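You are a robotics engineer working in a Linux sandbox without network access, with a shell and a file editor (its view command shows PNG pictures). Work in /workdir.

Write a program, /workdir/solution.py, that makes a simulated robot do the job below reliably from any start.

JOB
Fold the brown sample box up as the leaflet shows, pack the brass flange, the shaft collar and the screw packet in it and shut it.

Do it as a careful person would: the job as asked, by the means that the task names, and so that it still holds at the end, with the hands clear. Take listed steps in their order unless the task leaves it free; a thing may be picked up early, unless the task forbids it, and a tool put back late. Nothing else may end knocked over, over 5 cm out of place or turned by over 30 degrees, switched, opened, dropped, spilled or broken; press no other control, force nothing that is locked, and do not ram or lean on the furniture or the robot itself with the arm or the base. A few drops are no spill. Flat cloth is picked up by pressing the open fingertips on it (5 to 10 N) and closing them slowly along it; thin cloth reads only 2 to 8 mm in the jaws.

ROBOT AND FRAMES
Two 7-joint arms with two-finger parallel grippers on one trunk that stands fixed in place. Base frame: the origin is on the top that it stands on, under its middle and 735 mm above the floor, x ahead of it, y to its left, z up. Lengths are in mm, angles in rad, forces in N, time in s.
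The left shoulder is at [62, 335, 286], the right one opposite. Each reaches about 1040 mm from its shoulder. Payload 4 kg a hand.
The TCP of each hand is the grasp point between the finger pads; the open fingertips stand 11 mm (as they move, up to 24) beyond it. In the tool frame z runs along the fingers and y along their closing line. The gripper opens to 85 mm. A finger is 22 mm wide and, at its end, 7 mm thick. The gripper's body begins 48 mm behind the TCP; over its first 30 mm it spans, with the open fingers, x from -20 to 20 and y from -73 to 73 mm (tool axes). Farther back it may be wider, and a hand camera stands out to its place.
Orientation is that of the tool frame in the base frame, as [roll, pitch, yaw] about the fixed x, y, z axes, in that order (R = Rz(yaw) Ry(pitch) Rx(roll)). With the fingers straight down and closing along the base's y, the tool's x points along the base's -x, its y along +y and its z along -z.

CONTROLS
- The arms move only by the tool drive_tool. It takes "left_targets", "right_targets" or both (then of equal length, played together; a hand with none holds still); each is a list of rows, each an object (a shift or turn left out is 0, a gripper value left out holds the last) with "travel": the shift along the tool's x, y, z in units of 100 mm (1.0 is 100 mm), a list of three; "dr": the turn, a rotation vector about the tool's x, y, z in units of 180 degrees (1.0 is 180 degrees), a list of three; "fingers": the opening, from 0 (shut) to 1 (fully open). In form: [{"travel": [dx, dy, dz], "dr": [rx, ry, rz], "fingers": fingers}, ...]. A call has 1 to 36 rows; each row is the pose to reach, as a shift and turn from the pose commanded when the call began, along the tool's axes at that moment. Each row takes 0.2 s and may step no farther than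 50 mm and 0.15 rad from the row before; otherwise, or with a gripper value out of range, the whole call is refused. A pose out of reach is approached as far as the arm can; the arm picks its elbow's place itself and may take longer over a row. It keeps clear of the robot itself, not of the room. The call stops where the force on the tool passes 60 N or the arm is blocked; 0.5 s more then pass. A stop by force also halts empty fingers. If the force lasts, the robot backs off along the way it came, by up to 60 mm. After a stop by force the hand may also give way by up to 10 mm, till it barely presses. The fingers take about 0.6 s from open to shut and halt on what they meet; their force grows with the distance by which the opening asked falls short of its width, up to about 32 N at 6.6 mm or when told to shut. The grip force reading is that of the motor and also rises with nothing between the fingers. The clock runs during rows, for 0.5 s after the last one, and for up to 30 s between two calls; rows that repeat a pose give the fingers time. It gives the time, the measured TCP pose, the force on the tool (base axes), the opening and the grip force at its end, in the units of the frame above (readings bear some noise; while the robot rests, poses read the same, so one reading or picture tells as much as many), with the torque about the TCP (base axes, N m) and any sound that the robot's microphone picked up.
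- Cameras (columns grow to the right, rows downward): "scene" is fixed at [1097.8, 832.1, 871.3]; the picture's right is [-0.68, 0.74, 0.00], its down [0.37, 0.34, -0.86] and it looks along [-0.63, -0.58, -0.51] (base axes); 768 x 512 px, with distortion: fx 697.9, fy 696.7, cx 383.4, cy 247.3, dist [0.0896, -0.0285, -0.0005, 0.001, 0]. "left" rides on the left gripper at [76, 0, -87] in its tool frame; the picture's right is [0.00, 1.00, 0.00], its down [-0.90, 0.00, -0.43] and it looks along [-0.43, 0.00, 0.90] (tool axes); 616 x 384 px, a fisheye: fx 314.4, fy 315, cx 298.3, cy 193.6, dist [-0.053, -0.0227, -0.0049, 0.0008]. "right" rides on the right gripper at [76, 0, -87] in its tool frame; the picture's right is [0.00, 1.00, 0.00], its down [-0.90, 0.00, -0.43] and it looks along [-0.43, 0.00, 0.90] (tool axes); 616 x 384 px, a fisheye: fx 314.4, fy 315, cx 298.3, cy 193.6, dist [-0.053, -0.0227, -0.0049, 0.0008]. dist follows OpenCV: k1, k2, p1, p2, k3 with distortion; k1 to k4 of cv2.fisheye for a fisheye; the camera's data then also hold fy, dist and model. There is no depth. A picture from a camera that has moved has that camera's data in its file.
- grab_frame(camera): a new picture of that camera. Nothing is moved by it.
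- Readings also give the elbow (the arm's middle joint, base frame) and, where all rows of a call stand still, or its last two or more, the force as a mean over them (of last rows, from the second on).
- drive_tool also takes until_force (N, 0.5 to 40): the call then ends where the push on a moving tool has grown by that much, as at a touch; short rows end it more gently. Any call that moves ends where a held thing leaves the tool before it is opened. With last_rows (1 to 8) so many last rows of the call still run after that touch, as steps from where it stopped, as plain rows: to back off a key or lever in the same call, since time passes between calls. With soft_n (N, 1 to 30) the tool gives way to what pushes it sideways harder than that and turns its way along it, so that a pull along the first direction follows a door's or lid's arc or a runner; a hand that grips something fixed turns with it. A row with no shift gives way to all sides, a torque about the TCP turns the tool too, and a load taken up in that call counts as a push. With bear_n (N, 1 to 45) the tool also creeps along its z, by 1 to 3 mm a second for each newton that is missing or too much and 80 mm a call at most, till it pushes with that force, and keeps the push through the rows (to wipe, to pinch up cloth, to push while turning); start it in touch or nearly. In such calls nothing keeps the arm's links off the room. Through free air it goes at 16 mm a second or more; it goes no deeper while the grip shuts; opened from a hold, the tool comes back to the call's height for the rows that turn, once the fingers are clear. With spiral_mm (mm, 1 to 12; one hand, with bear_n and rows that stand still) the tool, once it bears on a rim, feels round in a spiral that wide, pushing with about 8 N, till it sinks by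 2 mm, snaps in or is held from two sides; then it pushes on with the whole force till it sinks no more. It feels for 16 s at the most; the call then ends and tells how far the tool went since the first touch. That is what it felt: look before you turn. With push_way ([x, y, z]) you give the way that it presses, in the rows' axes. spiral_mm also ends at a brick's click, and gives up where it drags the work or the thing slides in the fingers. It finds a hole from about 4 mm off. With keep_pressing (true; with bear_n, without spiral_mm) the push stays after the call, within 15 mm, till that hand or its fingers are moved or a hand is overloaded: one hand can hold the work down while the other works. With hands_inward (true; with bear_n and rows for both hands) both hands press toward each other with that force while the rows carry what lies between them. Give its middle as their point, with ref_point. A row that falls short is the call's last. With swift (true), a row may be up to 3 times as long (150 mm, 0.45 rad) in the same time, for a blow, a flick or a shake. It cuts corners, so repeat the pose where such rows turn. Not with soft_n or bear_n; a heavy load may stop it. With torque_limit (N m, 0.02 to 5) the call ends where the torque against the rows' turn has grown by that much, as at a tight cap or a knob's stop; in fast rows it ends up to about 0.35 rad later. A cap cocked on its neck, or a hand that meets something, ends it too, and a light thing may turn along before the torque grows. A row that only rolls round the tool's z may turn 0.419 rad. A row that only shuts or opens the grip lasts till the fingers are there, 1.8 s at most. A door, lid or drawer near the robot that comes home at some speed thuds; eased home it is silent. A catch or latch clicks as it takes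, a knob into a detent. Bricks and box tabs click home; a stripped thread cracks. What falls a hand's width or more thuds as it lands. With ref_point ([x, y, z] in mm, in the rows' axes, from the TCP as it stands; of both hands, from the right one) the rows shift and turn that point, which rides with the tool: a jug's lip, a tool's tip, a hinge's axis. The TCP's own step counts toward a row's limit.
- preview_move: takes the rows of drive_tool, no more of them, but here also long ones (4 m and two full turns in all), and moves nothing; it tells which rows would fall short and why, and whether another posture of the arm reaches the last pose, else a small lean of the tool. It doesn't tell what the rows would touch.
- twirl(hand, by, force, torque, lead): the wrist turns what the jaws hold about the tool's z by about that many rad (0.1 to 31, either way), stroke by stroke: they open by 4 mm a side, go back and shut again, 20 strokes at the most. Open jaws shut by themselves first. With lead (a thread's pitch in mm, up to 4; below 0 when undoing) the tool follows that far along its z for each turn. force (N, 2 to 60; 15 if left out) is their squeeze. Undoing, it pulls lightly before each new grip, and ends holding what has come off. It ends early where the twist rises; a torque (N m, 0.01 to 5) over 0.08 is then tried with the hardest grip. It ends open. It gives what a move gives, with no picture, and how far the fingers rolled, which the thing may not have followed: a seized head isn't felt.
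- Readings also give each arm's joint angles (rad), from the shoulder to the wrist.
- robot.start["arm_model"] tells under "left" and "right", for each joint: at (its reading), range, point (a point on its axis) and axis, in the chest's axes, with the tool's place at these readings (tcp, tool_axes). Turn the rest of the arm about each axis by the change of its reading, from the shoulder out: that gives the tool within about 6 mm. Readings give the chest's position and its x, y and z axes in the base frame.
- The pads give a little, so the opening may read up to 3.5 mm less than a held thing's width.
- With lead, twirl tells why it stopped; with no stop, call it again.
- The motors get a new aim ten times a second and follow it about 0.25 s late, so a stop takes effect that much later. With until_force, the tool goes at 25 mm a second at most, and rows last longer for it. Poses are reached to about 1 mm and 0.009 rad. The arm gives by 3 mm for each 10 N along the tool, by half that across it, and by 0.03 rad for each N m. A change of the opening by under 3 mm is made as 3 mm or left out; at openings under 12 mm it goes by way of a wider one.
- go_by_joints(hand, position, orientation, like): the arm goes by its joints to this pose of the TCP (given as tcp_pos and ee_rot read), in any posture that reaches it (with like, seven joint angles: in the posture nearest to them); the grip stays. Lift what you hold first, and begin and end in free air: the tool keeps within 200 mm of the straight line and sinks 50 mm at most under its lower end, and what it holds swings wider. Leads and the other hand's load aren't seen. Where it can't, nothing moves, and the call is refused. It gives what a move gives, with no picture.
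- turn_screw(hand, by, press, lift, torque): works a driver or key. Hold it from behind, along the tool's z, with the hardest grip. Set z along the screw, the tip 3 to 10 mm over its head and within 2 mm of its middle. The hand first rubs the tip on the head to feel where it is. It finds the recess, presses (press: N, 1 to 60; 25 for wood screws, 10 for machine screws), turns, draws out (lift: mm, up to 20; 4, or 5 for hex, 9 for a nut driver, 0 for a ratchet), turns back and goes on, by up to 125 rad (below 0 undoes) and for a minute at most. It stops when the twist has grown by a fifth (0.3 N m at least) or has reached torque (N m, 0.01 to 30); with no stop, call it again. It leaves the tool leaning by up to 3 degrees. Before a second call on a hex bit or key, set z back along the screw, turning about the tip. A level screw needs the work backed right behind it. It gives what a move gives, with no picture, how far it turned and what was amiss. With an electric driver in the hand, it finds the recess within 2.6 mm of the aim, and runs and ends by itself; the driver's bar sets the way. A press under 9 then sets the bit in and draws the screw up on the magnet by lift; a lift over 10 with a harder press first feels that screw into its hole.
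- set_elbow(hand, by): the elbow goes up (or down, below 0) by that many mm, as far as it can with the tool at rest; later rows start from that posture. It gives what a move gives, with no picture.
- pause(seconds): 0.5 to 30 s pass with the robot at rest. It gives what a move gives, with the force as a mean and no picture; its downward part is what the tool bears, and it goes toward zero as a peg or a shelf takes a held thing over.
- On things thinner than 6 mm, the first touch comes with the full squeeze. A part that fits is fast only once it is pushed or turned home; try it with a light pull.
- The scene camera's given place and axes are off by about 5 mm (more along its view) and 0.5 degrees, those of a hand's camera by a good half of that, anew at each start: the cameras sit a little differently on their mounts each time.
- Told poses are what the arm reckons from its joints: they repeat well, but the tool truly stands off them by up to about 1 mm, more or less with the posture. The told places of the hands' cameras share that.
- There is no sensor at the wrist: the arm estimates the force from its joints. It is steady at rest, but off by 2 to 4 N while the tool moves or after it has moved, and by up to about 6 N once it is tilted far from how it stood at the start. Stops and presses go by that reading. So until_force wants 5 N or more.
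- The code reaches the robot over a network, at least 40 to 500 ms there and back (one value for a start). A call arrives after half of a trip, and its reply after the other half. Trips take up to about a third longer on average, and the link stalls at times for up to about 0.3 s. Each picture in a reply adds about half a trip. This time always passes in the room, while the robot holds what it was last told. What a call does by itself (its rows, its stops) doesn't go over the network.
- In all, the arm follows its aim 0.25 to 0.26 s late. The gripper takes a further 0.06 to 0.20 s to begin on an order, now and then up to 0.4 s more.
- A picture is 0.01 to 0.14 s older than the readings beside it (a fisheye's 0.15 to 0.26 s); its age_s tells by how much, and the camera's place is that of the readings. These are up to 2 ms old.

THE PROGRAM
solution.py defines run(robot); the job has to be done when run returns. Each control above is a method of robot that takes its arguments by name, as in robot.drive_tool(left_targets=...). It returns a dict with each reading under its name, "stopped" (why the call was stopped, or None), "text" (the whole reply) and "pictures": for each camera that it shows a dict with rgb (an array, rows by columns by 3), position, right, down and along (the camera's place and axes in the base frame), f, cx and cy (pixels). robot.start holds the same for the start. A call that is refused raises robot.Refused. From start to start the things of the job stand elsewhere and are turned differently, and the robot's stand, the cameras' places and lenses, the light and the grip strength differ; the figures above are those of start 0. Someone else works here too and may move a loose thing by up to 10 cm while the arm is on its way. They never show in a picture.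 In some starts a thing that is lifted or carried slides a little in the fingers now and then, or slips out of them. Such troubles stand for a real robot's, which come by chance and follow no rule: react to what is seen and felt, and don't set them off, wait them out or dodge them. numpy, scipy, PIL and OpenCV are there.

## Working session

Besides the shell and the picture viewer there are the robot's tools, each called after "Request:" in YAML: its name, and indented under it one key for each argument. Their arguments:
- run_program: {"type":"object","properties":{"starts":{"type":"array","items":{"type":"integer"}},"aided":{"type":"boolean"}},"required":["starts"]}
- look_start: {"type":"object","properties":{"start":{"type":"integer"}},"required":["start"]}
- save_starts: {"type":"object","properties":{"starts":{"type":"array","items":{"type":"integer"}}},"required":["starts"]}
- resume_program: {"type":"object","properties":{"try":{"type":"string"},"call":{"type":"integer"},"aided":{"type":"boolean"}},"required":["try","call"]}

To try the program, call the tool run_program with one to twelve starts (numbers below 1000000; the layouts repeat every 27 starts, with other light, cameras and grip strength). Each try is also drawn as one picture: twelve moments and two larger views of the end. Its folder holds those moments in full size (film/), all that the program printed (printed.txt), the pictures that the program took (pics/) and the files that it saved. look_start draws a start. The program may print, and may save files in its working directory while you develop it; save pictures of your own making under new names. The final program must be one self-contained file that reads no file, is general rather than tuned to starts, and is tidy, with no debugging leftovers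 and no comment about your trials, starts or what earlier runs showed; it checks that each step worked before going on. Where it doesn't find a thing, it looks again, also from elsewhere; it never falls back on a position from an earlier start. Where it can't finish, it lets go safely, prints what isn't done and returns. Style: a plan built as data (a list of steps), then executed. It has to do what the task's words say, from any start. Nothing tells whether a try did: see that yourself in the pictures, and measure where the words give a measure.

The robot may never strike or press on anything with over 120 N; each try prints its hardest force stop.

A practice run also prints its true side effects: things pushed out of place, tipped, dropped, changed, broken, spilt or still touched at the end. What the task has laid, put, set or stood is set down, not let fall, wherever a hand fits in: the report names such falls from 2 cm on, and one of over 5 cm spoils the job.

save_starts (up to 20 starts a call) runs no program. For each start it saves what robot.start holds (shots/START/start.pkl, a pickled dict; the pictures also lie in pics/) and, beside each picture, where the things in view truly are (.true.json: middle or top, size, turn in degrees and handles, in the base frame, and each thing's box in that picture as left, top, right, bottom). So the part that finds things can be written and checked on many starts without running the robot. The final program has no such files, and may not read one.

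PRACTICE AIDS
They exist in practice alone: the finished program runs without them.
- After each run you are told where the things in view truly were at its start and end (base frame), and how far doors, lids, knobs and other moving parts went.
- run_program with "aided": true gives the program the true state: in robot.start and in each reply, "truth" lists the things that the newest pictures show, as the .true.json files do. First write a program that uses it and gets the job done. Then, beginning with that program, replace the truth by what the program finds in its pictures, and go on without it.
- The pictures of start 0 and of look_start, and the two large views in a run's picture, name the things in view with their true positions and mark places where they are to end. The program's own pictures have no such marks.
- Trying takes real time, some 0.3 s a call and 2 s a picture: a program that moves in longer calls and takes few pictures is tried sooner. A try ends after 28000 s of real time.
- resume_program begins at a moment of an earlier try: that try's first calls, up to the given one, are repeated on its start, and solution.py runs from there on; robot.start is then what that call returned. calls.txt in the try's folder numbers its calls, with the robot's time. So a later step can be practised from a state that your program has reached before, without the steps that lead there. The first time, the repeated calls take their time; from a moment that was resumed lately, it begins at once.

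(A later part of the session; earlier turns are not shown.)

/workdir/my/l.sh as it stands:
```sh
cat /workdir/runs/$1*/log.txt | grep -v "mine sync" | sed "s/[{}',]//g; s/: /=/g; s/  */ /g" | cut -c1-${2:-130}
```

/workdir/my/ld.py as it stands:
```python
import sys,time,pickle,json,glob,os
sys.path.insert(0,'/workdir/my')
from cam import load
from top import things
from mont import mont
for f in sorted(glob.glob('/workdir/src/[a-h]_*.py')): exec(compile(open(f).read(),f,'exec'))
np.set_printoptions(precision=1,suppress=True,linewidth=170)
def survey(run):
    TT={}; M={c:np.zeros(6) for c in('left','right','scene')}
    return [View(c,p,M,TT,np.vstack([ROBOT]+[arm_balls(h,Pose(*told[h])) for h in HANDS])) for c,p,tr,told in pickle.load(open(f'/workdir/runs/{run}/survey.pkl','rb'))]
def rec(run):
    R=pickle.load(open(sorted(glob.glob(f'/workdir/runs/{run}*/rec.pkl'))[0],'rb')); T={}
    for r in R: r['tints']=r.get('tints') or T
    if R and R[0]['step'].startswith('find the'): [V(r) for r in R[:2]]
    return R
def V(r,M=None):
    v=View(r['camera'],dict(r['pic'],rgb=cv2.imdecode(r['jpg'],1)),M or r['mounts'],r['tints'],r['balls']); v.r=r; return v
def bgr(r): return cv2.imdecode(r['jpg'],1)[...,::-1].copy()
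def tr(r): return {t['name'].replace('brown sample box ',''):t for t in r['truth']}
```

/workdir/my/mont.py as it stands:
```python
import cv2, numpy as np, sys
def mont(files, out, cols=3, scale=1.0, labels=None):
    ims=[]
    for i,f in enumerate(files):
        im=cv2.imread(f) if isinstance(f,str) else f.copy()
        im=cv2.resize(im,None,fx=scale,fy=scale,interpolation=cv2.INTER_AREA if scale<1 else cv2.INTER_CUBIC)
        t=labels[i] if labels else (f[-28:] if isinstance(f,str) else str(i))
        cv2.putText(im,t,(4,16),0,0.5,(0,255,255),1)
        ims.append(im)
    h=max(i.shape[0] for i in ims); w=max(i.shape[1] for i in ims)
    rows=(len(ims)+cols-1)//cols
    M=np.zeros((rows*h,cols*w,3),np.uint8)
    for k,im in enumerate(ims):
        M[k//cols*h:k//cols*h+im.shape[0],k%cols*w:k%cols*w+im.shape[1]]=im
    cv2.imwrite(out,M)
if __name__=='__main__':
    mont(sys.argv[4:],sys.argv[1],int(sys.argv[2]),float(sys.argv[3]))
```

```bash
cd /workdir; cat src/h_job.py src/i_run.py
```

```text
# --------------------------------------------------------------------------------- the items

# In an item's frame the fingers close along y and the wrist leans toward x.
# widths: across y, and across x if that differs; low: how far down the fingertips may go;
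# slot: its place in the box frame
Item = namedtuple("Item", "widths radius low slot most_lean")
ITEMS = {
    "brass flange": Item((28,), 22, 9, (-41, 17, 0), 30),
    "shaft collar": Item((40,), 20, 6, (42, 17, 180), 30),
    "screw packet": Item((55, 36), 30, 6, (0, -24, 90), 20),
}
Grasp = namedtuple("Grasp", "hand pose width lean")
LIFT, OVER_WALL, HOVER = 15, 49, 80


def grasps(item, most_lean, sides):
    """Ways to take an item, in its frame and with the fingers open; the most upright come first."""
    for lean, (side, width), hand, camera in product(range(0, most_lean + 1, 10), enumerate(item.widths[:sides]),
                                                     HANDS, (0, 180)):
        corner = (7 * cos(camera) * min(1, lean / 20), 0)
        pose = tip(0, 0, item.low + 4 * sin(lean), aim(camera, 0, lean), corner, width)
        yield Grasp(hand, carried(pose, (0, 0, 90 * side))._replace(gap=width + 26), width, lean)


def item_balls(name, place, z=9):
    rim_points = heading(np.arange(0, 360, 45.0)) * (ITEMS[name].radius - 9)
    return np.c_[placed(rim_points + UP * z, place), np.full(8, 9.0)]


def within(inner, outer):
    """A place that is given in the frame of another place, in the base frame."""
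    return np.r_[placed([(*inner[:2], 0)], outer)[0, :2], inner[2] + outer[2]]


# ----------------------------------------------------------------------------------- the job

class Job:
    def __init__(self, robot):
        self.room = Room()
        self.arms = Arms(robot, self.room)
        self.mounts = {camera: np.zeros(6) for camera in HANDS}
        self.tints, self.overviews, self.planner = {}, [], None
        self.place, self.angles = None, {}
        self.bending = {}, {}  # angles before and after a fold whose outcome has not been seen yet
        self.items, self.packed = {}, {}  # places in the base frame; places in the box frame
        self.in_hand = None  # the item being moved, until it is seen where it should be

    # looking

    def view(self, camera):
        in_the_way = np.vstack([ROBOT] + [self.arms.balls(hand) for hand in HANDS])
        return View(camera, self.arms.picture(camera), self.mounts, self.tints, in_the_way)

    def note_things(self, but=None):
        points = placed(box_points(self.angles, 12), self.place)
        self.items.update({name: within(slot, self.place) for name, slot in self.packed.items()})
        balls = [item_balls(name, place) for name, place in self.items.items() if name != but]
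        self.arms.things = np.vstack([np.c_[points, np.full(len(points), 2.0)], *balls])

    def look_at(self, hand, spot, bearing):
        """A view of a spot on the table, from as near to that bearing as the hand can go."""
        options = [carried(Pose(np.array([back, 0, z]), aim(0), 85.0), (*spot[:2], bearing + turned))
                   for turned, back, z in sorted(product(range(-180, 180, 20), (30, 80, 140), (165, 210, OVERHEAD)),
                                                 key=lambda o: abs(o[0]) + o[1] / 2 + o[2] / 2)]
        pose = next((pose for pose in options if self.arms.leeway(hand, [pose])[:ARM].min() > 12), None)
        if pose:
            self.arms.travel(hand, pose)
        return self.view(hand)

    def look_round(self, attempt):
        return [self.look_at(hand, within((0, 30, 0), self.place), SIDE[hand] * (80, 20, 130)[attempt % 3])
                for hand in HANDS]

    def locate(self, views):
        """Find the box anew, if need be from other sides; gives how far off it was."""
        fit = fit_fold(views, self.place, self.angles, *self.bending)
        for attempt in range(4):
            if sound(fit):
                moved, self.place, self.angles = apart(fit.place, self.place), fit.place, fit.angles
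                self.bending = {}, {}
                self.note_things()
                return moved
            views = self.look_round(attempt)
            place = search_box(views, fit.angles, self.place, 120, 40)
            fit = fit_fold(views, place, self.angles, *self.bending)
        raise Trouble("the box is not to be seen")

    def confirm(self, hand):
        edges = find_edges(self.view(hand), self.place, self.angles, 4)
        if len(edges.missed) > 10 + 0.3 * len(edges.panel):
            raise Trouble("the box has been moved")

    def find(self, name, views=()):
        """Find an item near where it was, else by looking there from other sides, else anywhere."""
        for attempt in range(4):
            if name in self.items:
                cells = grid(*[np.arange(c - 150, c + 150, 2) for c in self.items[name][:2]])
                if attempt or not views:
                    hand = "left" if self.items[name][1] > 0 else "right"
                    views = [self.look_at(hand, self.items[name], SIDE[hand] * (0, 60, -60, 120)[attempt])]
            if attempt == 3 or name not in self.items:
                views, cells = views if attempt == 0 and views else self.overview(attempt), table_cells(2)
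            found = find_item(name, views, cells)
            if found is not None:
                self.items[name] = found
                self.note_things()
                return found
        raise Trouble(f"the {name} is not to be seen")

    def overview(self, attempt):
        """Views from high up: first over the middle, then from beside and ahead of each arm."""
        views = []
        for bearing, roll in (-30, 30), (95, 0), (35, 35):
            for hand in HANDS:
                self.arms.travel(hand, upright(hand, SIDE[hand] * bearing, OVERHEAD, SIDE[hand] * (roll - 25 * attempt)))
                views.append(self.view(hand))
        return views

    # getting ready

    def unfold_arms(self):
        for hand in sorted(HANDS, key=lambda hand: SIDE[hand] * self.arms.told[hand].p[1]):
            self.arms.unfold(hand)

    def survey(self):
        for attempt in range(3):
            self.overviews = self.overview(attempt)
            fit = fit_box(self.overviews, search_box(self.overviews[:2], {}, (180, 0, 0), 300, 180), {})
            if len(fit.found) > 100 and len(fit.missed) < 0.5 * len(fit.found):
                self.place = fit.place
                self.room.learn(self.overviews, self.place)
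                for name in ITEMS:
                    self.find(name, self.overviews)
                return
        raise Trouble("the blank is not to be seen")

    def calibrate(self):
        """Learn from the flat blank how the hands' cameras sit on their mounts."""
        views = self.look_round(1) + self.look_round(0)
        self.place = fit_box(views[-2:], search_box(views[-2:], {}, self.place, 120, 40), {}).place
        views += [view for view in self.overviews if apart(fit_box([view], self.place, {}).place, self.place) < 12]
        fit = fit_box(views, self.place, {}, (10, 5, 3, 3), HANDS)
        if not sound(fit) or len(fit.missed) > 0.1 * len(fit.found):
            for mount in self.mounts.values():
                mount[:] = 0
            raise Trouble("the views of the blank disagree")
        self.place = fit.place
        self.note_things()

    def lay_out(self):
        self.planner = Planner(self.room, FOLDS, self.place)

    # moving the box

    def bring(self, k):
        """Slide the box to where fold k can be made; gives the best way and the working hand."""
        for attempt in range(10):
            self.clear_table(k)
            margins = self.planner.fold_margins(k, self.place[None])[..., 0]
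            slides = self.planner.slides(k, self.place)
            flat = not self.planner.before[k]
            if margins.max() > (8 if flat else 3) - attempt and (attempt or flat or not slides):
                ways = self.planner.folds[k].ways
                i, j = np.unravel_index(np.argmax(margins.clip(None, 14)), margins.shape)
                return ways[i], HANDS[j]
            for slide in slides or [self.planner.nudge(k, self.place)]:
                (self.slide if slide.grip else self.drag)(slide)
        raise Trouble("the box cannot be brought within reach")

    def slide(self, slide):
        """Pinch a side wall and slide the box along these places."""
        arms, hand, grip = self.arms, slide.hand, slide.grip
        above = raised(grip, HOVER)._replace(gap=36.0)
        arms.travel(hand, carried(above, self.place))
        if self.locate([self.view(hand)]) > 8:
            raise Trouble("the box has been moved")
        path = [carried(grip, place) for place in slide.places]
        arms.make_room(hand, path, 130)
        arms.travel(hand, carried(above, self.place))
        arms.move(hand, [carried(raised(above, z - HOVER), self.place) for z in (30, 15, 0)])
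        if arms.grip(hand, 0) > 9:
            raise Trouble("the fingers caught more than the side wall")
        arms.move(hand, path + path[-1:], step=30)
        self.place = slide.places[-1]
        arms.grip(hand, 26)
        arms.move(hand, [raised(arms.told[hand], HOVER)])
        self.note_things()
        self.locate(self.look_round(0))

    def drag(self, slide):
        """Draw the flat blank a stretch toward its goal with a fingertip, which slips about as far."""
        way = slide.places[-1][:2] - self.place[:2]
        stroke = np.r_[way * min(1.7, 110 / norm(way)), 0]
        spots = placed(at_height(grid(np.arange(-50, 51, 10), np.arange(-110, 211, 20)), 0).reshape(-1, 3), self.place)
        lever = spots - placed([(0, 35, 0)], self.place)
        cost = (np.abs(np.cross(lever, stroke)[:, 2]) - 0.15 * lever @ stroke) / norm(stroke)
        starts = np.repeat(spots - stroke / 5, 12, 0) + np.outer(np.tile(np.arange(0, 360, 30), len(spots)), UP)
        options = []
        for hand, lean, camera in product(HANDS, (0, 20), (0, 180)):
            pose = tip(0, 0, CARD + 5 + 11 * sin(lean), aim(camera, 0, lean))
            margin = np.min([self.room.margin(hand, [pose, raised(pose, HOVER)], starts + stroke * part)
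                             for part in (0, 0.5, 1)], 0)
            margin[self.room.read(self.room.table, at_height(starts + stroke, 0)) < 10] = -99
            total = np.repeat(cost, 12) + lean / 4 + shortfall(margin + 4)
            options.append((total.min(), hand, carried(pose, starts[np.argmin(total)])))
        _, hand, pose = min(options, key=lambda option: option[0])
        self.arms.make_room(hand, [pose, pose._replace(p=pose.p + stroke)], 30)
        self.arms.travel(hand, raised(pose, HOVER))
        self.arms.move(hand, [raised(pose, 15), pose])
        self.arms.press(hand, 10)
        down = self.arms.told[hand]
        self.arms.move(hand, [down._replace(p=down.p + stroke)], step=12, bear_n=10,
                       push_way=(down.R.T @ -UP).tolist())
        self.arms.move(hand, [raised(self.arms.told[hand], HOVER)])
        views = self.look_round(0)
        self.place = search_box(views, {}, self.place + 0.6 * stroke, 80, 32)
        self.locate(views)

    # moving the items

    def pick_margins(self, name, grasp, places):
        self.note_things(but=name)
        margins, things = self.reach_of(grasp, places), self.arms.things[self.arms.things[:, 2] > 6]
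        for i in np.flatnonzero(margins > 0):
            margins[i] = min(margins[i], ball_gap(hand_balls(carried(grasp.pose, places[i])), things) + 8)
        return margins

    def picks(self, name, most_lean, sides):
        """Grasps that reach the item where it lies, each with the item's yaw that suits it best."""
        item, (x, y, yaw) = ITEMS[name], self.items[name]
        places = np.array([(x, y, yaw + a) for a in range(0, 360, 180 if len(item.widths) > 1 else 15)])
        for grasp in grasps(item, most_lean, sides):
            margins = self.pick_margins(name, grasp, places)
            if margins.max() > 5:
                yield grasp, places[np.argmax(margins)]

    def take(self, name, grasp, source):
        arms, hand, before = self.arms, grasp.hand, self.items[name]
        arms.travel(hand, carried(raised(grasp.pose, HOVER), source))
        found = self.find(name, [self.view(hand)])
        source = np.r_[found[:2], source[2] + wrap(2 * (found[2] - before[2])) / 2]
        if norm((found - before)[:2]) > 25 or self.pick_margins(name, grasp, source[None]) < 2:
            raise Trouble(f"the {name} has been moved")
        arms.travel(hand, carried(raised(grasp.pose, HOVER), source))
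        self.in_hand = name
        arms.move(hand, [carried(raised(grasp.pose, z), source) for z in (30, 12, 4, 0)])
        if not -6 < arms.grip(hand, 0) - grasp.width < 4:
            raise Trouble(f"the {name} is not rightly in the fingers")
        pose, balls = arms.told[hand], item_balls(name, source)
        arms.load[hand] = np.c_[(balls[:, :3] - pose.p) @ pose.R, balls[:, 3]]
        arms.move(hand, [raised(pose, LIFT)])

    def approach_tray(self, hand, down):
        """Bring the load next to a side or the back of the tray, just over the table."""
        arms = self.arms
        stops = [down._replace(p=down.p + heading(self.place[2] + a) * r + UP * (LIFT - CARD))
                 for a, r in product(range(-20, 201, 20), (80, 110, 140, 170))]
        for stop in sorted(stops, key=lambda stop: norm(stop.p - arms.told[hand].p) + 2 * norm(stop.p - down.p)):
            over = glide(hand, raised(stop, OVER_WALL - LIFT), raised(down, OVER_WALL - CARD))
            if arms.leeway(hand, [stop])[:ARM].min() > 10 and arms.leeway(hand, over)[:THINGS].min() > 0:
                arms.make_room(hand, [stop, *over], 20)
                return arms.travel(hand, stop)
        raise Trouble("there is no way to the tray")

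    def lift_in(self, hand, down):
        """Lift the load only as much as the wall asks, and only once the box is seen to be there."""
        arms = self.arms
        up, over = raised(arms.told[hand], OVER_WALL - LIFT), raised(down, OVER_WALL - CARD)
        self.confirm(hand)
        arms.move(hand, [up, up, *glide(hand, up, over)])
        self.confirm(hand)
        arms.move(hand, [raised(down, 20), raised(down, LIFT)])

    def transfer(self, name, grasp, source, target, floor):
        arms, hand = self.arms, grasp.hand
        down, from_tray = carried(raised(grasp.pose, floor), target)._replace(gap=0.0), self.in_tray(name)
        self.take(name, grasp, source)
        try:
            if not floor:
                arms.travel(hand, raised(down, LIFT))
            else:
                if not from_tray:
                    self.approach_tray(hand, down)
                self.lift_in(hand, down)
        finally:
            self.items[name] = np.r_[tip_of(arms.told[hand])[:2], target[2]]
        if arms.measured(hand).gap < grasp.width - 8:
            raise Trouble(f"the {name} has slipped out")
        arms.set_down(hand, LIFT + 0.5)
        arms.move(hand, [raised(arms.told[hand], HOVER)])
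        arms.grip(hand, grasp.pose.gap)
        self.find(name, [self.view(hand)])
        self.in_hand = None

    def in_box(self, name):
        """An item's place in the box frame."""
        x, y, yaw = self.items[name]
        return np.r_[in_box_frame(np.array([x, y, 0]), self.place)[:2], yaw - self.place[2]]

    def in_tray(self, name):
        return (np.abs(self.in_box(name)[:2]) < (65, 50)).all()

    def reach_of(self, grasp, places):
        return self.room.margin(grasp.hand, [grasp.pose, raised(grasp.pose, HOVER)], places)

    def effort(self, grasp, places):
        """Leaning, reaching across or back and having little leeway all count against a grasp."""
        return (3 * grasp.lean + 2 * np.maximum(0, -SIDE[grasp.hand] * places[:, 1])
                + 2 * np.maximum(0, 120 - places[:, 0]) + shortfall(self.reach_of(grasp, places) - 2))

    def carrying_leeway(self, way, grasp, source, target):
        ends = [carried(raised(grasp.pose, LIFT), end) for end in (source, target)]
        return self.arms.leeway(grasp.hand, way(grasp.hand, *ends), loaded=True)

    def park(self, name, swept, tray):
        """Move an item to a spot that the box will not cover and from which it can go into the tray."""
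        item, slot = ITEMS[name], within(ITEMS[name].slot, tray)
        free = (swept > item.radius + 28) & (self.room.table > 45) & (self.room.field[..., 2] > 55)
        for other in set(self.items) - {name}:
            free &= norm(self.room.cells[..., :2] - self.items[other][:2]) > 90
        cells = self.room.cells[::4, ::4][free[::4, ::4]]
        spots = (cells[:, None] + np.outer(np.arange(0, 360, 30), UP)).reshape(-1, 3)
        packing = list(grasps(item, item.most_lean, 1))
        efforts = np.array([self.effort(grasp, spots) + self.effort(grasp, slot[None]) for grasp in packing])
        later = (efforts.min(0) + norm(spots[:, :2] - tray[:2]) / 3
                 + shortfall((self.room.read(swept, spots) - item.radius) / 3))
        options = []
        for grasp, source in self.picks(name, 50, 2):
            cost = (self.effort(grasp, source[None]) + norm(spots[:, :2] - source[:2]) / 2
                    + self.effort(grasp, spots) + later)
            options += [(cost[i], grasp, source, i) for i in np.argsort(cost)[:180:3]]
        if not options:
            raise Trouble(f"the {name} is out of reach")

        def with_detours(option):
            cost, grasp, source, i = option
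            barred = (self.carrying_leeway(way, grasp, source, spots[i])[:ARM].min() < 5
                      for way in (glide, over_the_top))
            onward = self.carrying_leeway(glide, packing[np.argmin(efforts[:, i])], spots[i], slot)
            return cost + 400 * sum(takewhile(bool, barred)) + 400 * (onward[:THINGS].min() < 0)

        _, grasp, source, i = min(sorted(options, key=lambda option: option[0])[:300], key=with_detours)
        self.transfer(name, grasp, source, spots[i], 0)
        if norm((self.items[name] - spots[i])[:2]) > 12:
            raise Trouble(f"the {name} did not arrive")

    def clear_table(self, k):
        swept, tray = self.planner.swept(range(k, TRAY_FOLDS), self.place)
        for name in sorted(set(ITEMS) - set(self.packed), key=lambda name: -self.items[name][0]):
            if self.room.read(swept, at_height(self.items[name], 0)) < ITEMS[name].radius + 17:
                self.park(name, swept, tray)

    # the steps

    def fold(self, k):
        """Make fold k, unless it is seen to be made already."""
        fold = self.planner.folds[k]

        def lacking():
            return [name for name, least in fold.least.items() if self.angles.get(name, 0) < least]

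        if lacking():
            way, worker = self.bring(k)
            hands = {"hold": OTHER[worker], "work": worker}
            self.hover(hands, way)
            if self.locate([self.view(hand) for hand in HANDS]) > 8:
                raise Trouble("the box has been moved")
            self.hover(hands, way)
            self.perform(hands, way[:1])
            self.confirm(worker)
            self.bending = self.planner.before[k], fold.angles
            self.perform(hands, way[1:])
            self.locate([self.view(hand) for hand in HANDS])
        for name in lacking():
            raise Trouble(f"the {name} stands at {self.angles[name]:.0f} degrees only")

    def perform(self, hands, strokes):
        arms = self.arms
        arms.clicks = 0
        for stroke in strokes:
            if not (stroke.seeks_slots and arms.clicks >= 2):
                arms.move(hands[stroke.role], [carried(pose, self.place) for pose in stroke.poses], stroke.step)
            if stroke.press:
                arms.press(hands[stroke.role], stroke.press)
            if stroke.dwell:
                arms.wait(stroke.dwell)

    def hover(self, hands, way):
        goals = {hand: carried(poses_of(way, role)[0], self.place) for role, hand in hands.items()}
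        for hand in [*goals] * 2:
            if norm(self.arms.told[hand].p - goals[hand].p) > 8 or norm(self.arms.told[hand].R[:, 0] - goals[hand].R[:, 0]) > 0.1:
                self.arms.travel(hand, goals[hand])
        if any(norm(self.arms.told[hand].p - goal.p) > 8 for hand, goal in goals.items()):
            raise Trouble("the hands are in each other's way")

    def pack(self, name):
        """Take an item to its slot in the tray and see that it lies there."""
        def off_slot():
            return norm((self.in_box(name) - ITEMS[name].slot)[:2])

        if off_slot() > 12 and self.put_in(name):
            self.locate([self.view(hand) for hand in HANDS])
            if off_slot() > 12:
                raise Trouble(f"the {name} is not where it belongs")
        self.packed[name] = self.in_box(name)

    def put_in(self, name):
        """Move an item into its slot, by way of a handier spot where it lies awkwardly.

        Gives False for an item that lies elsewhere in the tray and cannot be taken hold of there.
        """
        item = ITEMS[name]
        if max(self.reach_of(grasp, within(item.slot, self.place)[None]) for grasp in grasps(item, 20, 1)) < 5:
            self.bring(TRAY_FOLDS - 1)
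        target = within(item.slot, self.place)
        for least in (0, -999):
            options = [(self.effort(grasp, np.array([source, target])).sum(), grasp, source)
                       for grasp, source in self.picks(name, item.most_lean, 1)
                       if self.reach_of(grasp, target[None]) > 3
                       and self.carrying_leeway(glide, grasp, source, target)[:THINGS].min() > least]
            if options:
                self.transfer(name, *min(options, key=lambda option: option[0])[1:], target, CARD)
                return True
            if self.in_tray(name):
                return False
            self.park(name, *self.planner.swept(range(TRAY_FOLDS, TRAY_FOLDS), self.place))
        raise Trouble(f"no hand can take the {name} to its place")

    def stand_back(self):
        for hand in HANDS:
            self.arms.travel(hand, AT_EASE[hand])

    def let_go(self):
        """Set down or release whatever is held, and lift both hands clear; the pressing one last."""
        arms = self.arms
        for hand in sorted(HANDS, key=lambda hand: arms.reply[hand + "_wrist_force"][2]):
            pose = arms.told[hand] = arms.measured(hand)
            if len(arms.load[hand]) and pose.gap > 20:
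                arms.told[hand] = pose._replace(gap=0.0)
                arms.set_down(hand, tip_of(pose)[2] - 4)
            elif pose.gap > 2 and tip_of(pose)[2] < FREE_AIR:
                arms.grip(hand, min(85, pose.gap + 12))
            arms.load[hand] = np.zeros((0, 4))
            arms.move(hand, [raised(arms.told[hand], max(0, 120 - tip_of(pose)[2]))], step=20)

    def recover(self):
        """Let go, and see where the box and the item last handled are now."""
        self.let_go()
        if self.planner:
            self.locate(self.look_round(0))
        if self.in_hand:
            self.find(self.in_hand)
            self.in_hand = None


TRIES = 8
PLAN = [
    ("unfold the arms", Job.unfold_arms),
    ("find the blank and the items", Job.survey),
    ("check the cameras", Job.calibrate),
    ("choose where to fold", Job.lay_out),
    *[(f"fold the {FOLDS[k].name}", Job.fold, k) for k in range(TRAY_FOLDS)],
    *[(f"pack the {name}", Job.pack, name) for name in ITEMS],
    *[(f"fold the {FOLDS[k].name}", Job.fold, k) for k in range(TRAY_FOLDS, len(FOLDS))],
    ("take the hands away", Job.stand_back),
]


def attempt_step(job, what, step, *arguments):
    for attempt in range(TRIES):
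        try:
            if attempt:
                job.recover()
            step(job, *arguments)
            return True
        except Trouble as trouble:
            print(f"Trying to {what}: {trouble}.")
    return False


def run(robot):
    job = Job(robot)
    for number, entry in enumerate(PLAN):
        if not attempt_step(job, *entry):
            attempt_step(job, "let go", Job.let_go)
            print("Not done:", "; ".join(entry[0] for entry in PLAN[number:]))
            return
    print("The box is folded, packed and shut.")
```

```bash
cd /workdir; cat src/dev.py
```

```text
# ---- dev hooks
import pickle, time
np.set_printoptions(precision=1, suppress=True, linewidth=200)
LOG=open('log.txt','w'); REC=[]; TRUTH={}; D={'step':'','calls':0,'t0':time.time()}
def log(*a): print(*a,file=LOG,flush=True)
def short(n): return ''.join(w[0] for w in n.split())
class Spy:
    def __init__(s,r): s._r=r; s.Refused=r.Refused; s.start=r.start
    def __getattr__(s,n):
        def f(**k):
            r=getattr(s._r,n)(**k); D['calls']+=1; D['t']=r.get('t',D.get('t'))
            if n=='grab_frame':
                D['truth']=r.get('truth') or []
                for t in D['truth']: TRUTH[t['name'].replace('brown sample box ','')]=t
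            else:
                if r['stopped']: log('   STOP',D['calls'],n,r['stopped'][:90])
                if 'short by' in r['text']: log('   SHORT',D['calls'],[l for l in r['text'].split('\n') if 'short by' in l][0][:160])
                if 'heard' in r['text']: log('   HEARD',D['calls'],[l for l in r['text'].split('\n') if 'heard' in l][0][:80])
                if n=='set_elbow': D['elbows']=D.get('elbows',0)+1
                if n=='go_by_joints': log('  ',n,k['hand'],np.round(r[k['hand']+'_joint angles'],2).tolist())
                for h in HANDS:
                    q=np.array(r[h+'_joint angles'])
                    if h+'_targets' in k:
                        if q[1]<0.03 or abs(q[6])>2.9 or abs(q[4])>2.6 or abs(q[2])>1.3: log('   JOINTS',D['calls'],h,q.round(2).tolist())
                        D['fmax']=max(D.get('fmax',0),norm(np.array(r[h+'_wrist_force'])))
            return r
        return f
def true_angles(): return {n:t['now'] for n,t in TRUTH.items() if 'now' in t}
_view=Job.view
def view(s,c):
    v=_view(s,c); v.n=len(REC)
    REC.append(dict(camera=c,pic={k:x for k,x in v.picture.items() if k!='rgb'},jpg=cv2.imencode('.png',v.picture['rgb'])[1],truth=D['truth'],step=D['step'],place=s.place,angles=dict(s.angles),items=dict(s.items),mounts={k:m.copy() for k,m in s.mounts.items()},balls=v.in_the_way,tints=dict(s.tints),call=D['calls']))
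    return v
Job.view=view
def err(s):
    b=TRUTH.get('brown sample box')
    return np.r_[s.place[:2]-b['centre'][:2],wrap(s.place[2]-b['yaw'])] if b else ''
_fit=fit_box
def fit_box(*a,**k):
    f=_fit(*a,**k); D['fits']=D.get('fits','')+f' {len(f.found)}/{len(f.missed)}/{f.spread:.2f}'; return f
def wrap_method(name,after):
    f=getattr(Job,name)
    def g(s,*a):
        r=f(s,*a); after(s,r,*a); return r
    g.__name__=name; setattr(Job,name,g)
def fits(): return D.pop('fits','')
wrap_method('locate',lambda s,r,v,*sh: log('  loc',D['calls'],f'v{len(REC)-1}',s.place,'err',err(s),f'moved {r:.1f}',fits()))
wrap_method('find',lambda s,r,n,v=(): log('  find',D['calls'],f'v{len(REC)-1}',n[6:],r,'err',r[:2]-TRUTH[n]['centre'][:2] if n in TRUTH else '',wrap(2*(r[2]-TRUTH[n]['yaw']+90))/2 if 'pack' in n and n in TRUTH else ''))
wrap_method('calibrate',lambda s,r: log('  cal',s.place,'err',err(s),fits(),s.mounts['left'].round(2).tolist(),s.mounts['right'].round(2).tolist()))
wrap_method('survey',lambda s,r: log('  survey',s.place,'err',err(s),fits()))
wrap_method('bring',lambda s,r,k: log('  way',D['calls'],[w is r[0] for w in s.planner.folds[k].ways].index(True),r[1],'margin %.0f'%s.planner.fold_margins(k,s.place[None]).max()))
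_fold=Job.fold
def fold(s,k):
    try: _fold(s,k)
    finally: log('  true',{short(n):int(a) for n,a in true_angles().items() if abs(a)>2},'\n  mine',{short(n):int(a) for n,a in s.angles.items()},'fmax %.0f'%D.pop('fmax',0))
Job.fold=fold
_grip=Arms.grip
def grip(s,h,g):
    r=_grip(s,h,g)
    if g==0: log('  grip',D['calls'],h,r,s.reply[h+'_gripper_force'],tip_of(s.measured(h)),s.reply[h+'_wrist_force'])
    return r
Arms.grip=grip
def before(name,text):
    f=getattr(Job,name)
    def g(s,*a): log('  '+name,D['calls'],text(s,*a)); return f(s,*a)
    setattr(Job,name,g)
before('transfer',lambda s,n,g,a,b,fl:f'{n[6:]} {g.hand} lean {g.lean} w {g.width} {a} -> {b}')
before('slide',lambda s,sl:f'{sl.hand} {sl.grip.p[0]:.0f} n={len(sl.places)} -> {sl.places[-1]}')
before('drag',lambda s,sl:f'-> {sl.places[-1]}')
_drive=Arms.drive
def drive(s,h,rows,o):
    n=_drive(s,h,rows,o); m=s.measured(h); d=m.p-rows[-1].p; a=norm(Rotation.from_matrix(m.R.T@rows[-1].R).as_rotvec(degrees=True))
    if tip_of(m)[2]>80 and (norm(d)>1 or a>.7): log('  mine sync',D['calls'],h,d,'%.1f'%a)
    return n
Arms.drive=drive
STATES={}
def staged(i,what,f):
    def g(job,*a):
        D['step']=what; log(f"{what} [call {D['calls']} t={D.get('t',0):.0f} real={time.time()-D['t0']:.0f}]")
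        STATES[D['calls']]=pickle.dumps((i,{k:v for k,v in job.__dict__.items() if k not in('room','arms','planner','overviews')},{h:tuple(p) for h,p in job.arms.told.items()},D.get('plan'),TRUTH))
        pickle.dump(STATES,open('states.pkl','wb'))
        if what==STOP_AT: raise SystemExit
        try: r=getattr(job,f.__name__)(*a)
        except Trouble as e: log('  TROUBLE',D['calls'],str(e)[:90]); raise
        if f.__name__=='lay_out':
            p=job.planner; pickle.dump((job.room.table.astype('f4'),job.room.tall.astype('f4'),job.room.field.astype('f2'),[f.name for f in p.folds],p.onward),open('plan.pkl','wb'))
        return r
    return g
STOP_AT=None
PLAN=[(w,staged(i,w,f),*a) for i,(w,f,*a) in enumerate(PLAN)]
_run=run
def run(robot):
    try: _run(Spy(robot))
    except SystemExit: pass
    finally: pickle.dump(REC,open('rec.pkl','wb'))
def resume0(robot,run,v,call):
    r=pickle.load(open(f'/workdir/runs/{run}/rec.pkl','rb'))[v]; j=Job(Spy(robot)); j.place,j.angles,j.items=r['place'],r['angles'],r['items']; j.mounts.update(r['mounts']); j.note_things(); D['calls']=call; return j
def resume(robot,run,call,replan=False):
    i,state,told,plan,truth=pickle.loads(pickle.load(open(f'/workdir/runs/{run}/states.pkl','rb'))[call]); TRUTH.update(truth)
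    j=Job(Spy(robot)); j.__dict__.update(state); j.arms.told={h:Pose(*p) for h,p in told.items()}; D['calls']=call; D['plan']=plan or run; j.note_things()
    j.room.table,j.room.tall,field,names,onward=pickle.load(open(f"/workdir/runs/{D['plan']}/plan.pkl",'rb')); j.room.field=field.astype('f4')
    p=j.planner=Planner.__new__(Planner); p.room,p.costs,p.grips,p.onward=j.room,{},{},onward
    folds=[next(f for f in FOLDS if f.name==n) for n in names]; p.work_back(folds,(),0)
    for k in range(len(folds)): p.grips[k]=list(product(HANDS,pinches(p.before[k]))) or [(None,None)]
    if replan: p.work_back(folds,range(max(0,PLAN[i][2] if 'fold the' in PLAN[i][0] else TRAY_FOLDS),len(folds)),np.zeros(len(PLACES)))
    return j,i
def go_on(run_name,call,stop=None,replan=False):
    def run(robot):
        global Job,PLAN,STOP_AT
        j,i=resume(robot,run_name,call,replan); Job=lambda r:j; PLAN=PLAN[i:]; STOP_AT=stop
        try: _run(None)
        except SystemExit: pass
        finally: pickle.dump(REC,open('rec.pkl','wb'))
    return run
def ang(): return ' '.join(f'{short(n)}={a:.0f}' for n,a in true_angles().items() if abs(a)>.4)
def tplace(): b=TRUTH['brown sample box']; return np.r_[b['centre'][:2],b['yaw']]
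def watch(j,k,fine=(),upto=None,pick=None):
    ways=FOLDS[k].ways; m=way_margins(j.room,ways,j.place[None])[...,0]; i,w=pick or np.unravel_index(np.argmax(m.clip(None,14)),m.shape)
    way=ways[i]; A=j.arms; hands={'work':HANDS[w],'hold':HANDS[1-w]}; j.hover(hands,way); log(FOLDS[k].name,len(ways),i,w,'%.0f'%m.max())
    play(j,hands,way[:upto],fine); return hands
def play(j,hands,way,fine=()):
    A=j.arms; old={}
    for n,st in enumerate(way):
        h=hands[st.role]; P=[carried(p,j.place) for p in st.poses]
        for part in ([[p] for p in P] if n in fine else [P]):
            try: A.move(h,part,st.step)
            except Trouble as e: log('TROUBLE',str(e)[:60])
            F=turn(-UP*j.place[2])@A.reply[h+'_wrist_force']; o=A.reply[h+'_opening']; t=in_box_frame(tip_of(A.measured(h)),j.place)
            if not st.press:
                j.view(hands['work']); now={short(a):round(b) for a,b in true_angles().items()}; now['|']=str(tplace().astype(int))
                log(f"#{D['calls']} s{n}{st.role[0]} v{len(REC)-1}",t.round().astype(int),'F',F.round().astype(int),f'o{o:.0f}',' '.join(f'{a}={b}' for a,b in now.items() if old.get(a,0)!=b)); old=now
        if st.press: A.press(h,st.press); j.view(h) if n else 0; log('  pressed',in_box_frame(tip_of(A.measured(h)),j.place),A.reply[h+'_wrist_force'],ang() if n else '')
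        if st.dwell: A.wait(st.dwell)
def saving(f):
    def run(robot):
        try: f(robot)
        finally: pickle.dump(REC,open('rec.pkl','wb'))
    return run
TRIES=6

def quick(j,hands,way,off=(0,0),see=()):
    A=j.arms; place=within((*off,0),j.place)
    for n,st in enumerate(way):
        h=hands[st.role]
        try: A.move(h,[carried(p,place) for p in st.poses],st.step)
        except Trouble as e: log('TROUBLE',str(e)[:60])
        if st.press: A.press(h,st.press)
        F=turn(-UP*j.place[2])@A.reply[h+'_wrist_force']; o=A.reply[h+'_opening']; t=in_box_frame(tip_of(A.measured(h)),place)
        if n in see: j.view(hands['work'])
        log(f"s{n}{st.role[0]}",t.round().astype(int),'F',F.round().astype(int),f'o{o:.0f}',' '.join(w for w in ang().split() if w[:2] in SHOW) if n in see else '')
        if st.dwell: A.wait(st.dwell)
SHOW=('fw','wt','iw')
```

```bash
cd /workdir; sh my/l.sh 077_start54 150 | sed -n '/pack the brass/,$p' | head -90; ls runs/077_start54*
```

```text
pack the brass flange [call 235 t=587 real=825]
 transfer 235 flange right lean 20 w 28 [ 229.4 -320. 0. ] -> [196.6 50.4 11.1]
 find 238 v65 flange [ 229.4 -320. 0. ] err [ 2.4 -1. ] 
 grip 241 right 30.1 29.6 [ 222.7 -320.7 12.8] [1.1 0.0 3.8]
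 find 253 v68 flange [193.8 49.1 0. ] err [-0.2 -0.9] 
 loc 255 v70 [240.5 41.9 11.1] err [ 0.5 -0.1 0.1] moved 0.5 199/0/0.34
pack the shaft collar [call 255 t=618 real=855]
 transfer 255 collar left lean 0 w 40 [ 224. -220. 0.] -> [278.4 66.7 191.1]
 find 258 v71 collar [ 222. -222. 0.] err [0. 0.] 
 grip 261 left 0.0 23.8 [ 221.5 -221.6 3.6] [0.1 0.5 0.2]
 TROUBLE 261 the shaft collar is not rightly in the fingers
 loc 268 v73 [240.4 42.3 10.9] err [ 0.4 0.3 -0.1] moved 0.7 335/1/0.31
 find 270 v74 collar [ 152. -176. 0.] err [-2. 0.] 
pack the shaft collar [call 270 t=650 real=877]
 transfer 270 collar right lean 20 w 40 [ 152. -176. 60.] -> [278.4 67. 190.9]
 find 272 v75 collar [ 154. -176. 0.] err [0. 0.] 
 grip 275 right 38.8 29.8 [ 151.3 -181.4 9.8] [1.6 0.4 3.0]
 find 288 v78 collar [281.7 68.4 0. ] err [3.7 1.4] 
 loc 290 v80 [240.7 42.2 10.9] err [ 0.7 0.2 -0.1] moved 0.3 258/0/0.27
pack the screw packet [call 290 t=688 real=922]
 transfer 290 packet left lean 10 w 55 [249.5 500.9 121. ] -> [250. 500. 120.]
 find 293 v81 packet [253.5 504.2 120.3] err [4.5 1.2] 0.2564411163330078
 grip 297 left 53.9 29.4 [254.4 500.9 7.6] [1.3 -0.7 0.7]
 find 304 v82 packet [252.8 501.7 120.1] err [3.8 0.7] 0.06862068176269531
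 transfer 304 packet left lean 10 w 55 [252.8 501.7 120.1] -> [245.2 18.7 100.9]
 find 306 v83 packet [248.6 503.5 120.5] err [-0.4 2.5] 0.4655570983886719
 grip 309 left 53.9 29.6 [249.8 500.7 7.2] [0.7 -0.3 0.9]
 TROUBLE 315 the box has been moved
 STOP 316 drive_tool stopped in row 13 (left hand)=the force on the tool changed by as much as was asked; the 
calls.txt
film
film.png
log.txt
pics
plan.pkl
printed.txt
rec.pkl
solution.py
states.pkl
```

```bash
cd /workdir; sh my/l.sh 077_start66 150 | head -40;  sh my/l.sh 077_start74 150 | head -20; cat my/vw.py my/ov.py my/t20.py
```

```text
unfold the arms [call 0 t=0 real=2]
 go_by_joints left [-0.59 0.11 0.02 1.7 -0.0 1.33 -0.6]
 go_by_joints right [-0.57 0.12 0.05 1.69 -0.0 1.34 -0.6]
find the blank and the items [call 8 t=24 real=22]
 TROUBLE 44 the blank is not to be seen
find the blank and the items [call 46 t=124 real=153]
 TROUBLE 82 the blank is not to be seen
find the blank and the items [call 84 t=223 real=270]
 TROUBLE 120 the blank is not to be seen
find the blank and the items [call 122 t=329 real=376]
 TROUBLE 158 the blank is not to be seen
find the blank and the items [call 160 t=433 real=483]
 TROUBLE 196 the blank is not to be seen
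find the blank and the items [call 198 t=538 real=587]
 TROUBLE 236 the blank is not to be seen
unfold the arms [call 0 t=0 real=2]
 JOINTS 4 right [-0.74 0.65 -1.52 1.52 0.65 1.58 2.38]
 JOINTS 5 right [-0.92 0.58 -1.65 1.68 0.59 1.52 2.36]
 go_by_joints right [-0.57 0.11 0.04 1.7 -0.0 1.33 -0.6]
find the blank and the items [call 8 t=27 real=25]
 TROUBLE 44 the blank is not to be seen
find the blank and the items [call 46 t=124 real=141]
 TROUBLE 82 the blank is not to be seen
find the blank and the items [call 84 t=214 real=257]
 TROUBLE 120 the blank is not to be seen
find the blank and the items [call 122 t=306 real=352]
 TROUBLE 158 the blank is not to be seen
find the blank and the items [call 160 t=402 real=449]
 TROUBLE 197 the blank is not to be seen
find the blank and the items [call 199 t=496 real=549]
 TROUBLE 238 the blank is not to be seen
import sys; A=sys.argv[1:]; sys.argv=sys.argv[:1]
exec(open('/workdir/my/ld.py').read())
R=rec(A[0]); ims=[]
for a in A[1:]:
    im=bgr(R[int(a)]); cv2.putText(im,a,(8,24),0,.8,(0,255,255),2); ims.append(im)
n=2 if len(ims)<=4 else 3
while len(ims)%n: ims.append(0*ims[0])
cv2.imwrite('/workdir/my/a.png',np.vstack([np.hstack(ims[i:i+n]) for i in range(0,len(ims),n)]))
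import sys; A=sys.argv[1:]; sys.argv=sys.argv[:1]
exec(open('/workdir/my/ld.py').read())
def proj(v,P):
    pos,ax=v.eye(); x,y,z=((P-pos)@ax).T; o=np.hypot(x,y)+1e-9; a=np.arctan2(o,z); k=v.picture['dist']; s=a*np.polyval([*k[::-1],1],a**2)
    return np.c_[v.picture['cx']+v.picture['f']*s*x/o,v.picture['cy']+v.picture['fy']*s*y/o],a<1.1
def overlay(r,true=False,place=None,angles=None):
    v=V(r); im=cv2.resize(bgr(r),None,fx=1.5,fy=1.5); T=tr(r); b=T.get('brown sample box')
    place=place if place is not None else np.r_[b['centre'][:2],b['yaw']] if true and b else r['place']
    ang=angles or ({**r['angles'],**{n:t['now'] for n,t in T.items() if 'now' in t}} if true else r['angles'])
    for n,F in panel_frames(ang).items():
        for z in (0,CARD):
            p,ok=proj(v,placed(rim(n,2.5,z)[0]@F.T,place))
            for q in p[ok]:
                u,w=((q+.5)*1.5-.5).round().astype(int)
                if 0<=u<im.shape[1] and 0<=w<im.shape[0]: im[w,u]=(255,0,0) if z else (0,0,255)
    return im
if __name__=='__main__':
    R=rec(A[0]); ims=[]
    for a in A[1:]:
        r=R[int(a.rstrip('t'))]; im=overlay(r,a.endswith('t')); cv2.putText(im,a+r['camera'][0],(8,24),0,.8,(0,255,255),2); ims.append(im)
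    if len(ims)%2 and len(ims)>1: ims.append(0*ims[0])
    cv2.imwrite('/workdir/my/a.png',np.vstack([np.hstack(ims[i:i+2]) for i in range(0,len(ims),2)]))
import sys; A=sys.argv[1:]; sys.argv=sys.argv[:1]
exec(open('/workdir/my/ld.py').read())
for run in A:
    R=rec(run); last={}; print(run)
    for i,r in enumerate(R):
        for n,t in tr(r).items():
            if n in ITEMS:
                c=np.array([*t['centre'],t['yaw']])
                if n not in last or norm(c[:3]-last[n][0][:3])>6: print('  ',n[6:],'v',i,'call',r['call'],c,'prev seen v',last.get(n,[0,0])[1],r['step'])
                last[n]=(c,i)
```

```bash
cd /workdir; cat runs/077_start54*/printed.txt; tail -12 runs/077_start54*/calls.txt | cut -c1-200; python3 my/t20.py 077_start54; cat my/ld.py
```

```text
Trying to pack the shaft collar: the shaft collar is not rightly in the fingers.
Trying to pack the screw packet: the box has been moved.
Trying to pack the screw packet: the box is not to be seen.
Trying to pack the screw packet: the box is not to be seen.
Trying to pack the screw packet: the box is not to be seen.
Trying to pack the screw packet: the box is not to be seen.
Trying to pack the screw packet: the box is not to be seen.
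Not done: pack the screw packet; fold the right lid wing; fold the left lid wing; fold the lid flap; fold the lid's crease; fold the lid; take the hands away
481 1077.7 s drive_tool
482 1079.9 s set_elbow
483 1080.2 s grab_frame
484 1083.9 s drive_tool
485 1086.5 s drive_tool
486 1086.7 s grab_frame
487 1088.8 s drive_tool
488 1094.8 s drive_tool
489 1096.4 s set_elbow
490 1096.7 s grab_frame
491 1098.3 s drive_tool
492 1099.3 s drive_tool
077_start54
   flange v 0 call 12 [  93. -225.    9.   13.] prev seen v 0 find the blank and the items
   collar v 0 call 12 [ 222. -222.    9.   97.] prev seen v 0 find the blank and the items
   packet v 0 call 12 [ 59. 241.   9.  -3.] prev seen v 0 find the blank and the items
   flange v 17 call 60 [ 227. -319.    9.  -62.] prev seen v 16 fold the right side
   packet v 19 call 75 [ 249.  503.    9. -150.] prev seen v 18 fold the right side
   flange v 66 call 245 [125.   8.  23. -51.] prev seen v 65 pack the brass flange
   flange v 67 call 247 [193.  49.  57. -51.] prev seen v 66 pack the brass flange
   flange v 68 call 253 [194.  50.  12. -51.] prev seen v 67 pack the brass flange
   collar v 72 call 265 [ 154. -176.    9.  102.] prev seen v 71 pack the shaft collar
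   collar v 76 call 280 [ 225.  127.   22. -125.] prev seen v 75 pack the shaft collar
   collar v 77 call 282 [ 278.   66.   56. -125.] prev seen v 76 pack the shaft collar
   collar v 78 call 288 [ 278.   67.   12. -125.] prev seen v 77 pack the shaft collar
   packet v 84 call 313 [ 127.  -57.   19. -169.] prev seen v 83 pack the screw packet
   flange v 85 call 315 [ 469.  146. -710.  138.] prev seen v 84 pack the screw packet
   collar v 85 call 315 [ 374.  127. -715.  178.] prev seen v 84 pack the screw packet
   packet v 85 call 315 [ 247.   16.   52. -169.] prev seen v 84 pack the screw packet
   flange v 86 call 321 [ 583.  353. -718.  157.] prev seen v 85 pack the screw packet
   collar v 86 call 321 [ 553.  351. -716.   53.] prev seen v 85 pack the screw packet
   packet v 86 call 321 [ 247.   16.    9. -169.] prev seen v 85 pack the screw packet
import sys,time,pickle,json,glob,os
sys.path.insert(0,'/workdir/my')
from cam import load
from top import things
from mont import mont
for f in sorted(glob.glob('/workdir/src/[a-h]_*.py')): exec(compile(open(f).read(),f,'exec'))
np.set_printoptions(precision=1,suppress=True,linewidth=170)
def survey(run):
    TT={}; M={c:np.zeros(6) for c in('left','right','scene')}
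    return [View(c,p,M,TT,np.vstack([ROBOT]+[arm_balls(h,Pose(*told[h])) for h in HANDS])) for c,p,tr,told in pickle.load(open(f'/workdir/runs/{run}/survey.pkl','rb'))]
def rec(run):
    R=pickle.load(open(sorted(glob.glob(f'/workdir/runs/{run}*/rec.pkl'))[0],'rb')); T={}
    for r in R: r['tints']=r.get('tints') or T
    if R and R[0]['step'].startswith('find the'): [V(r) for r in R[:2]]
    return R
def V(r,M=None):
    v=View(r['camera'],dict(r['pic'],rgb=cv2.imdecode(r['jpg'],1)),M or r['mounts'],r['tints'],r['balls']); v.r=r; return v
def bgr(r): return cv2.imdecode(r['jpg'],1)[...,::-1].copy()
def tr(r): return {t['name'].replace('brown sample box ',''):t for t in r['truth']}
```

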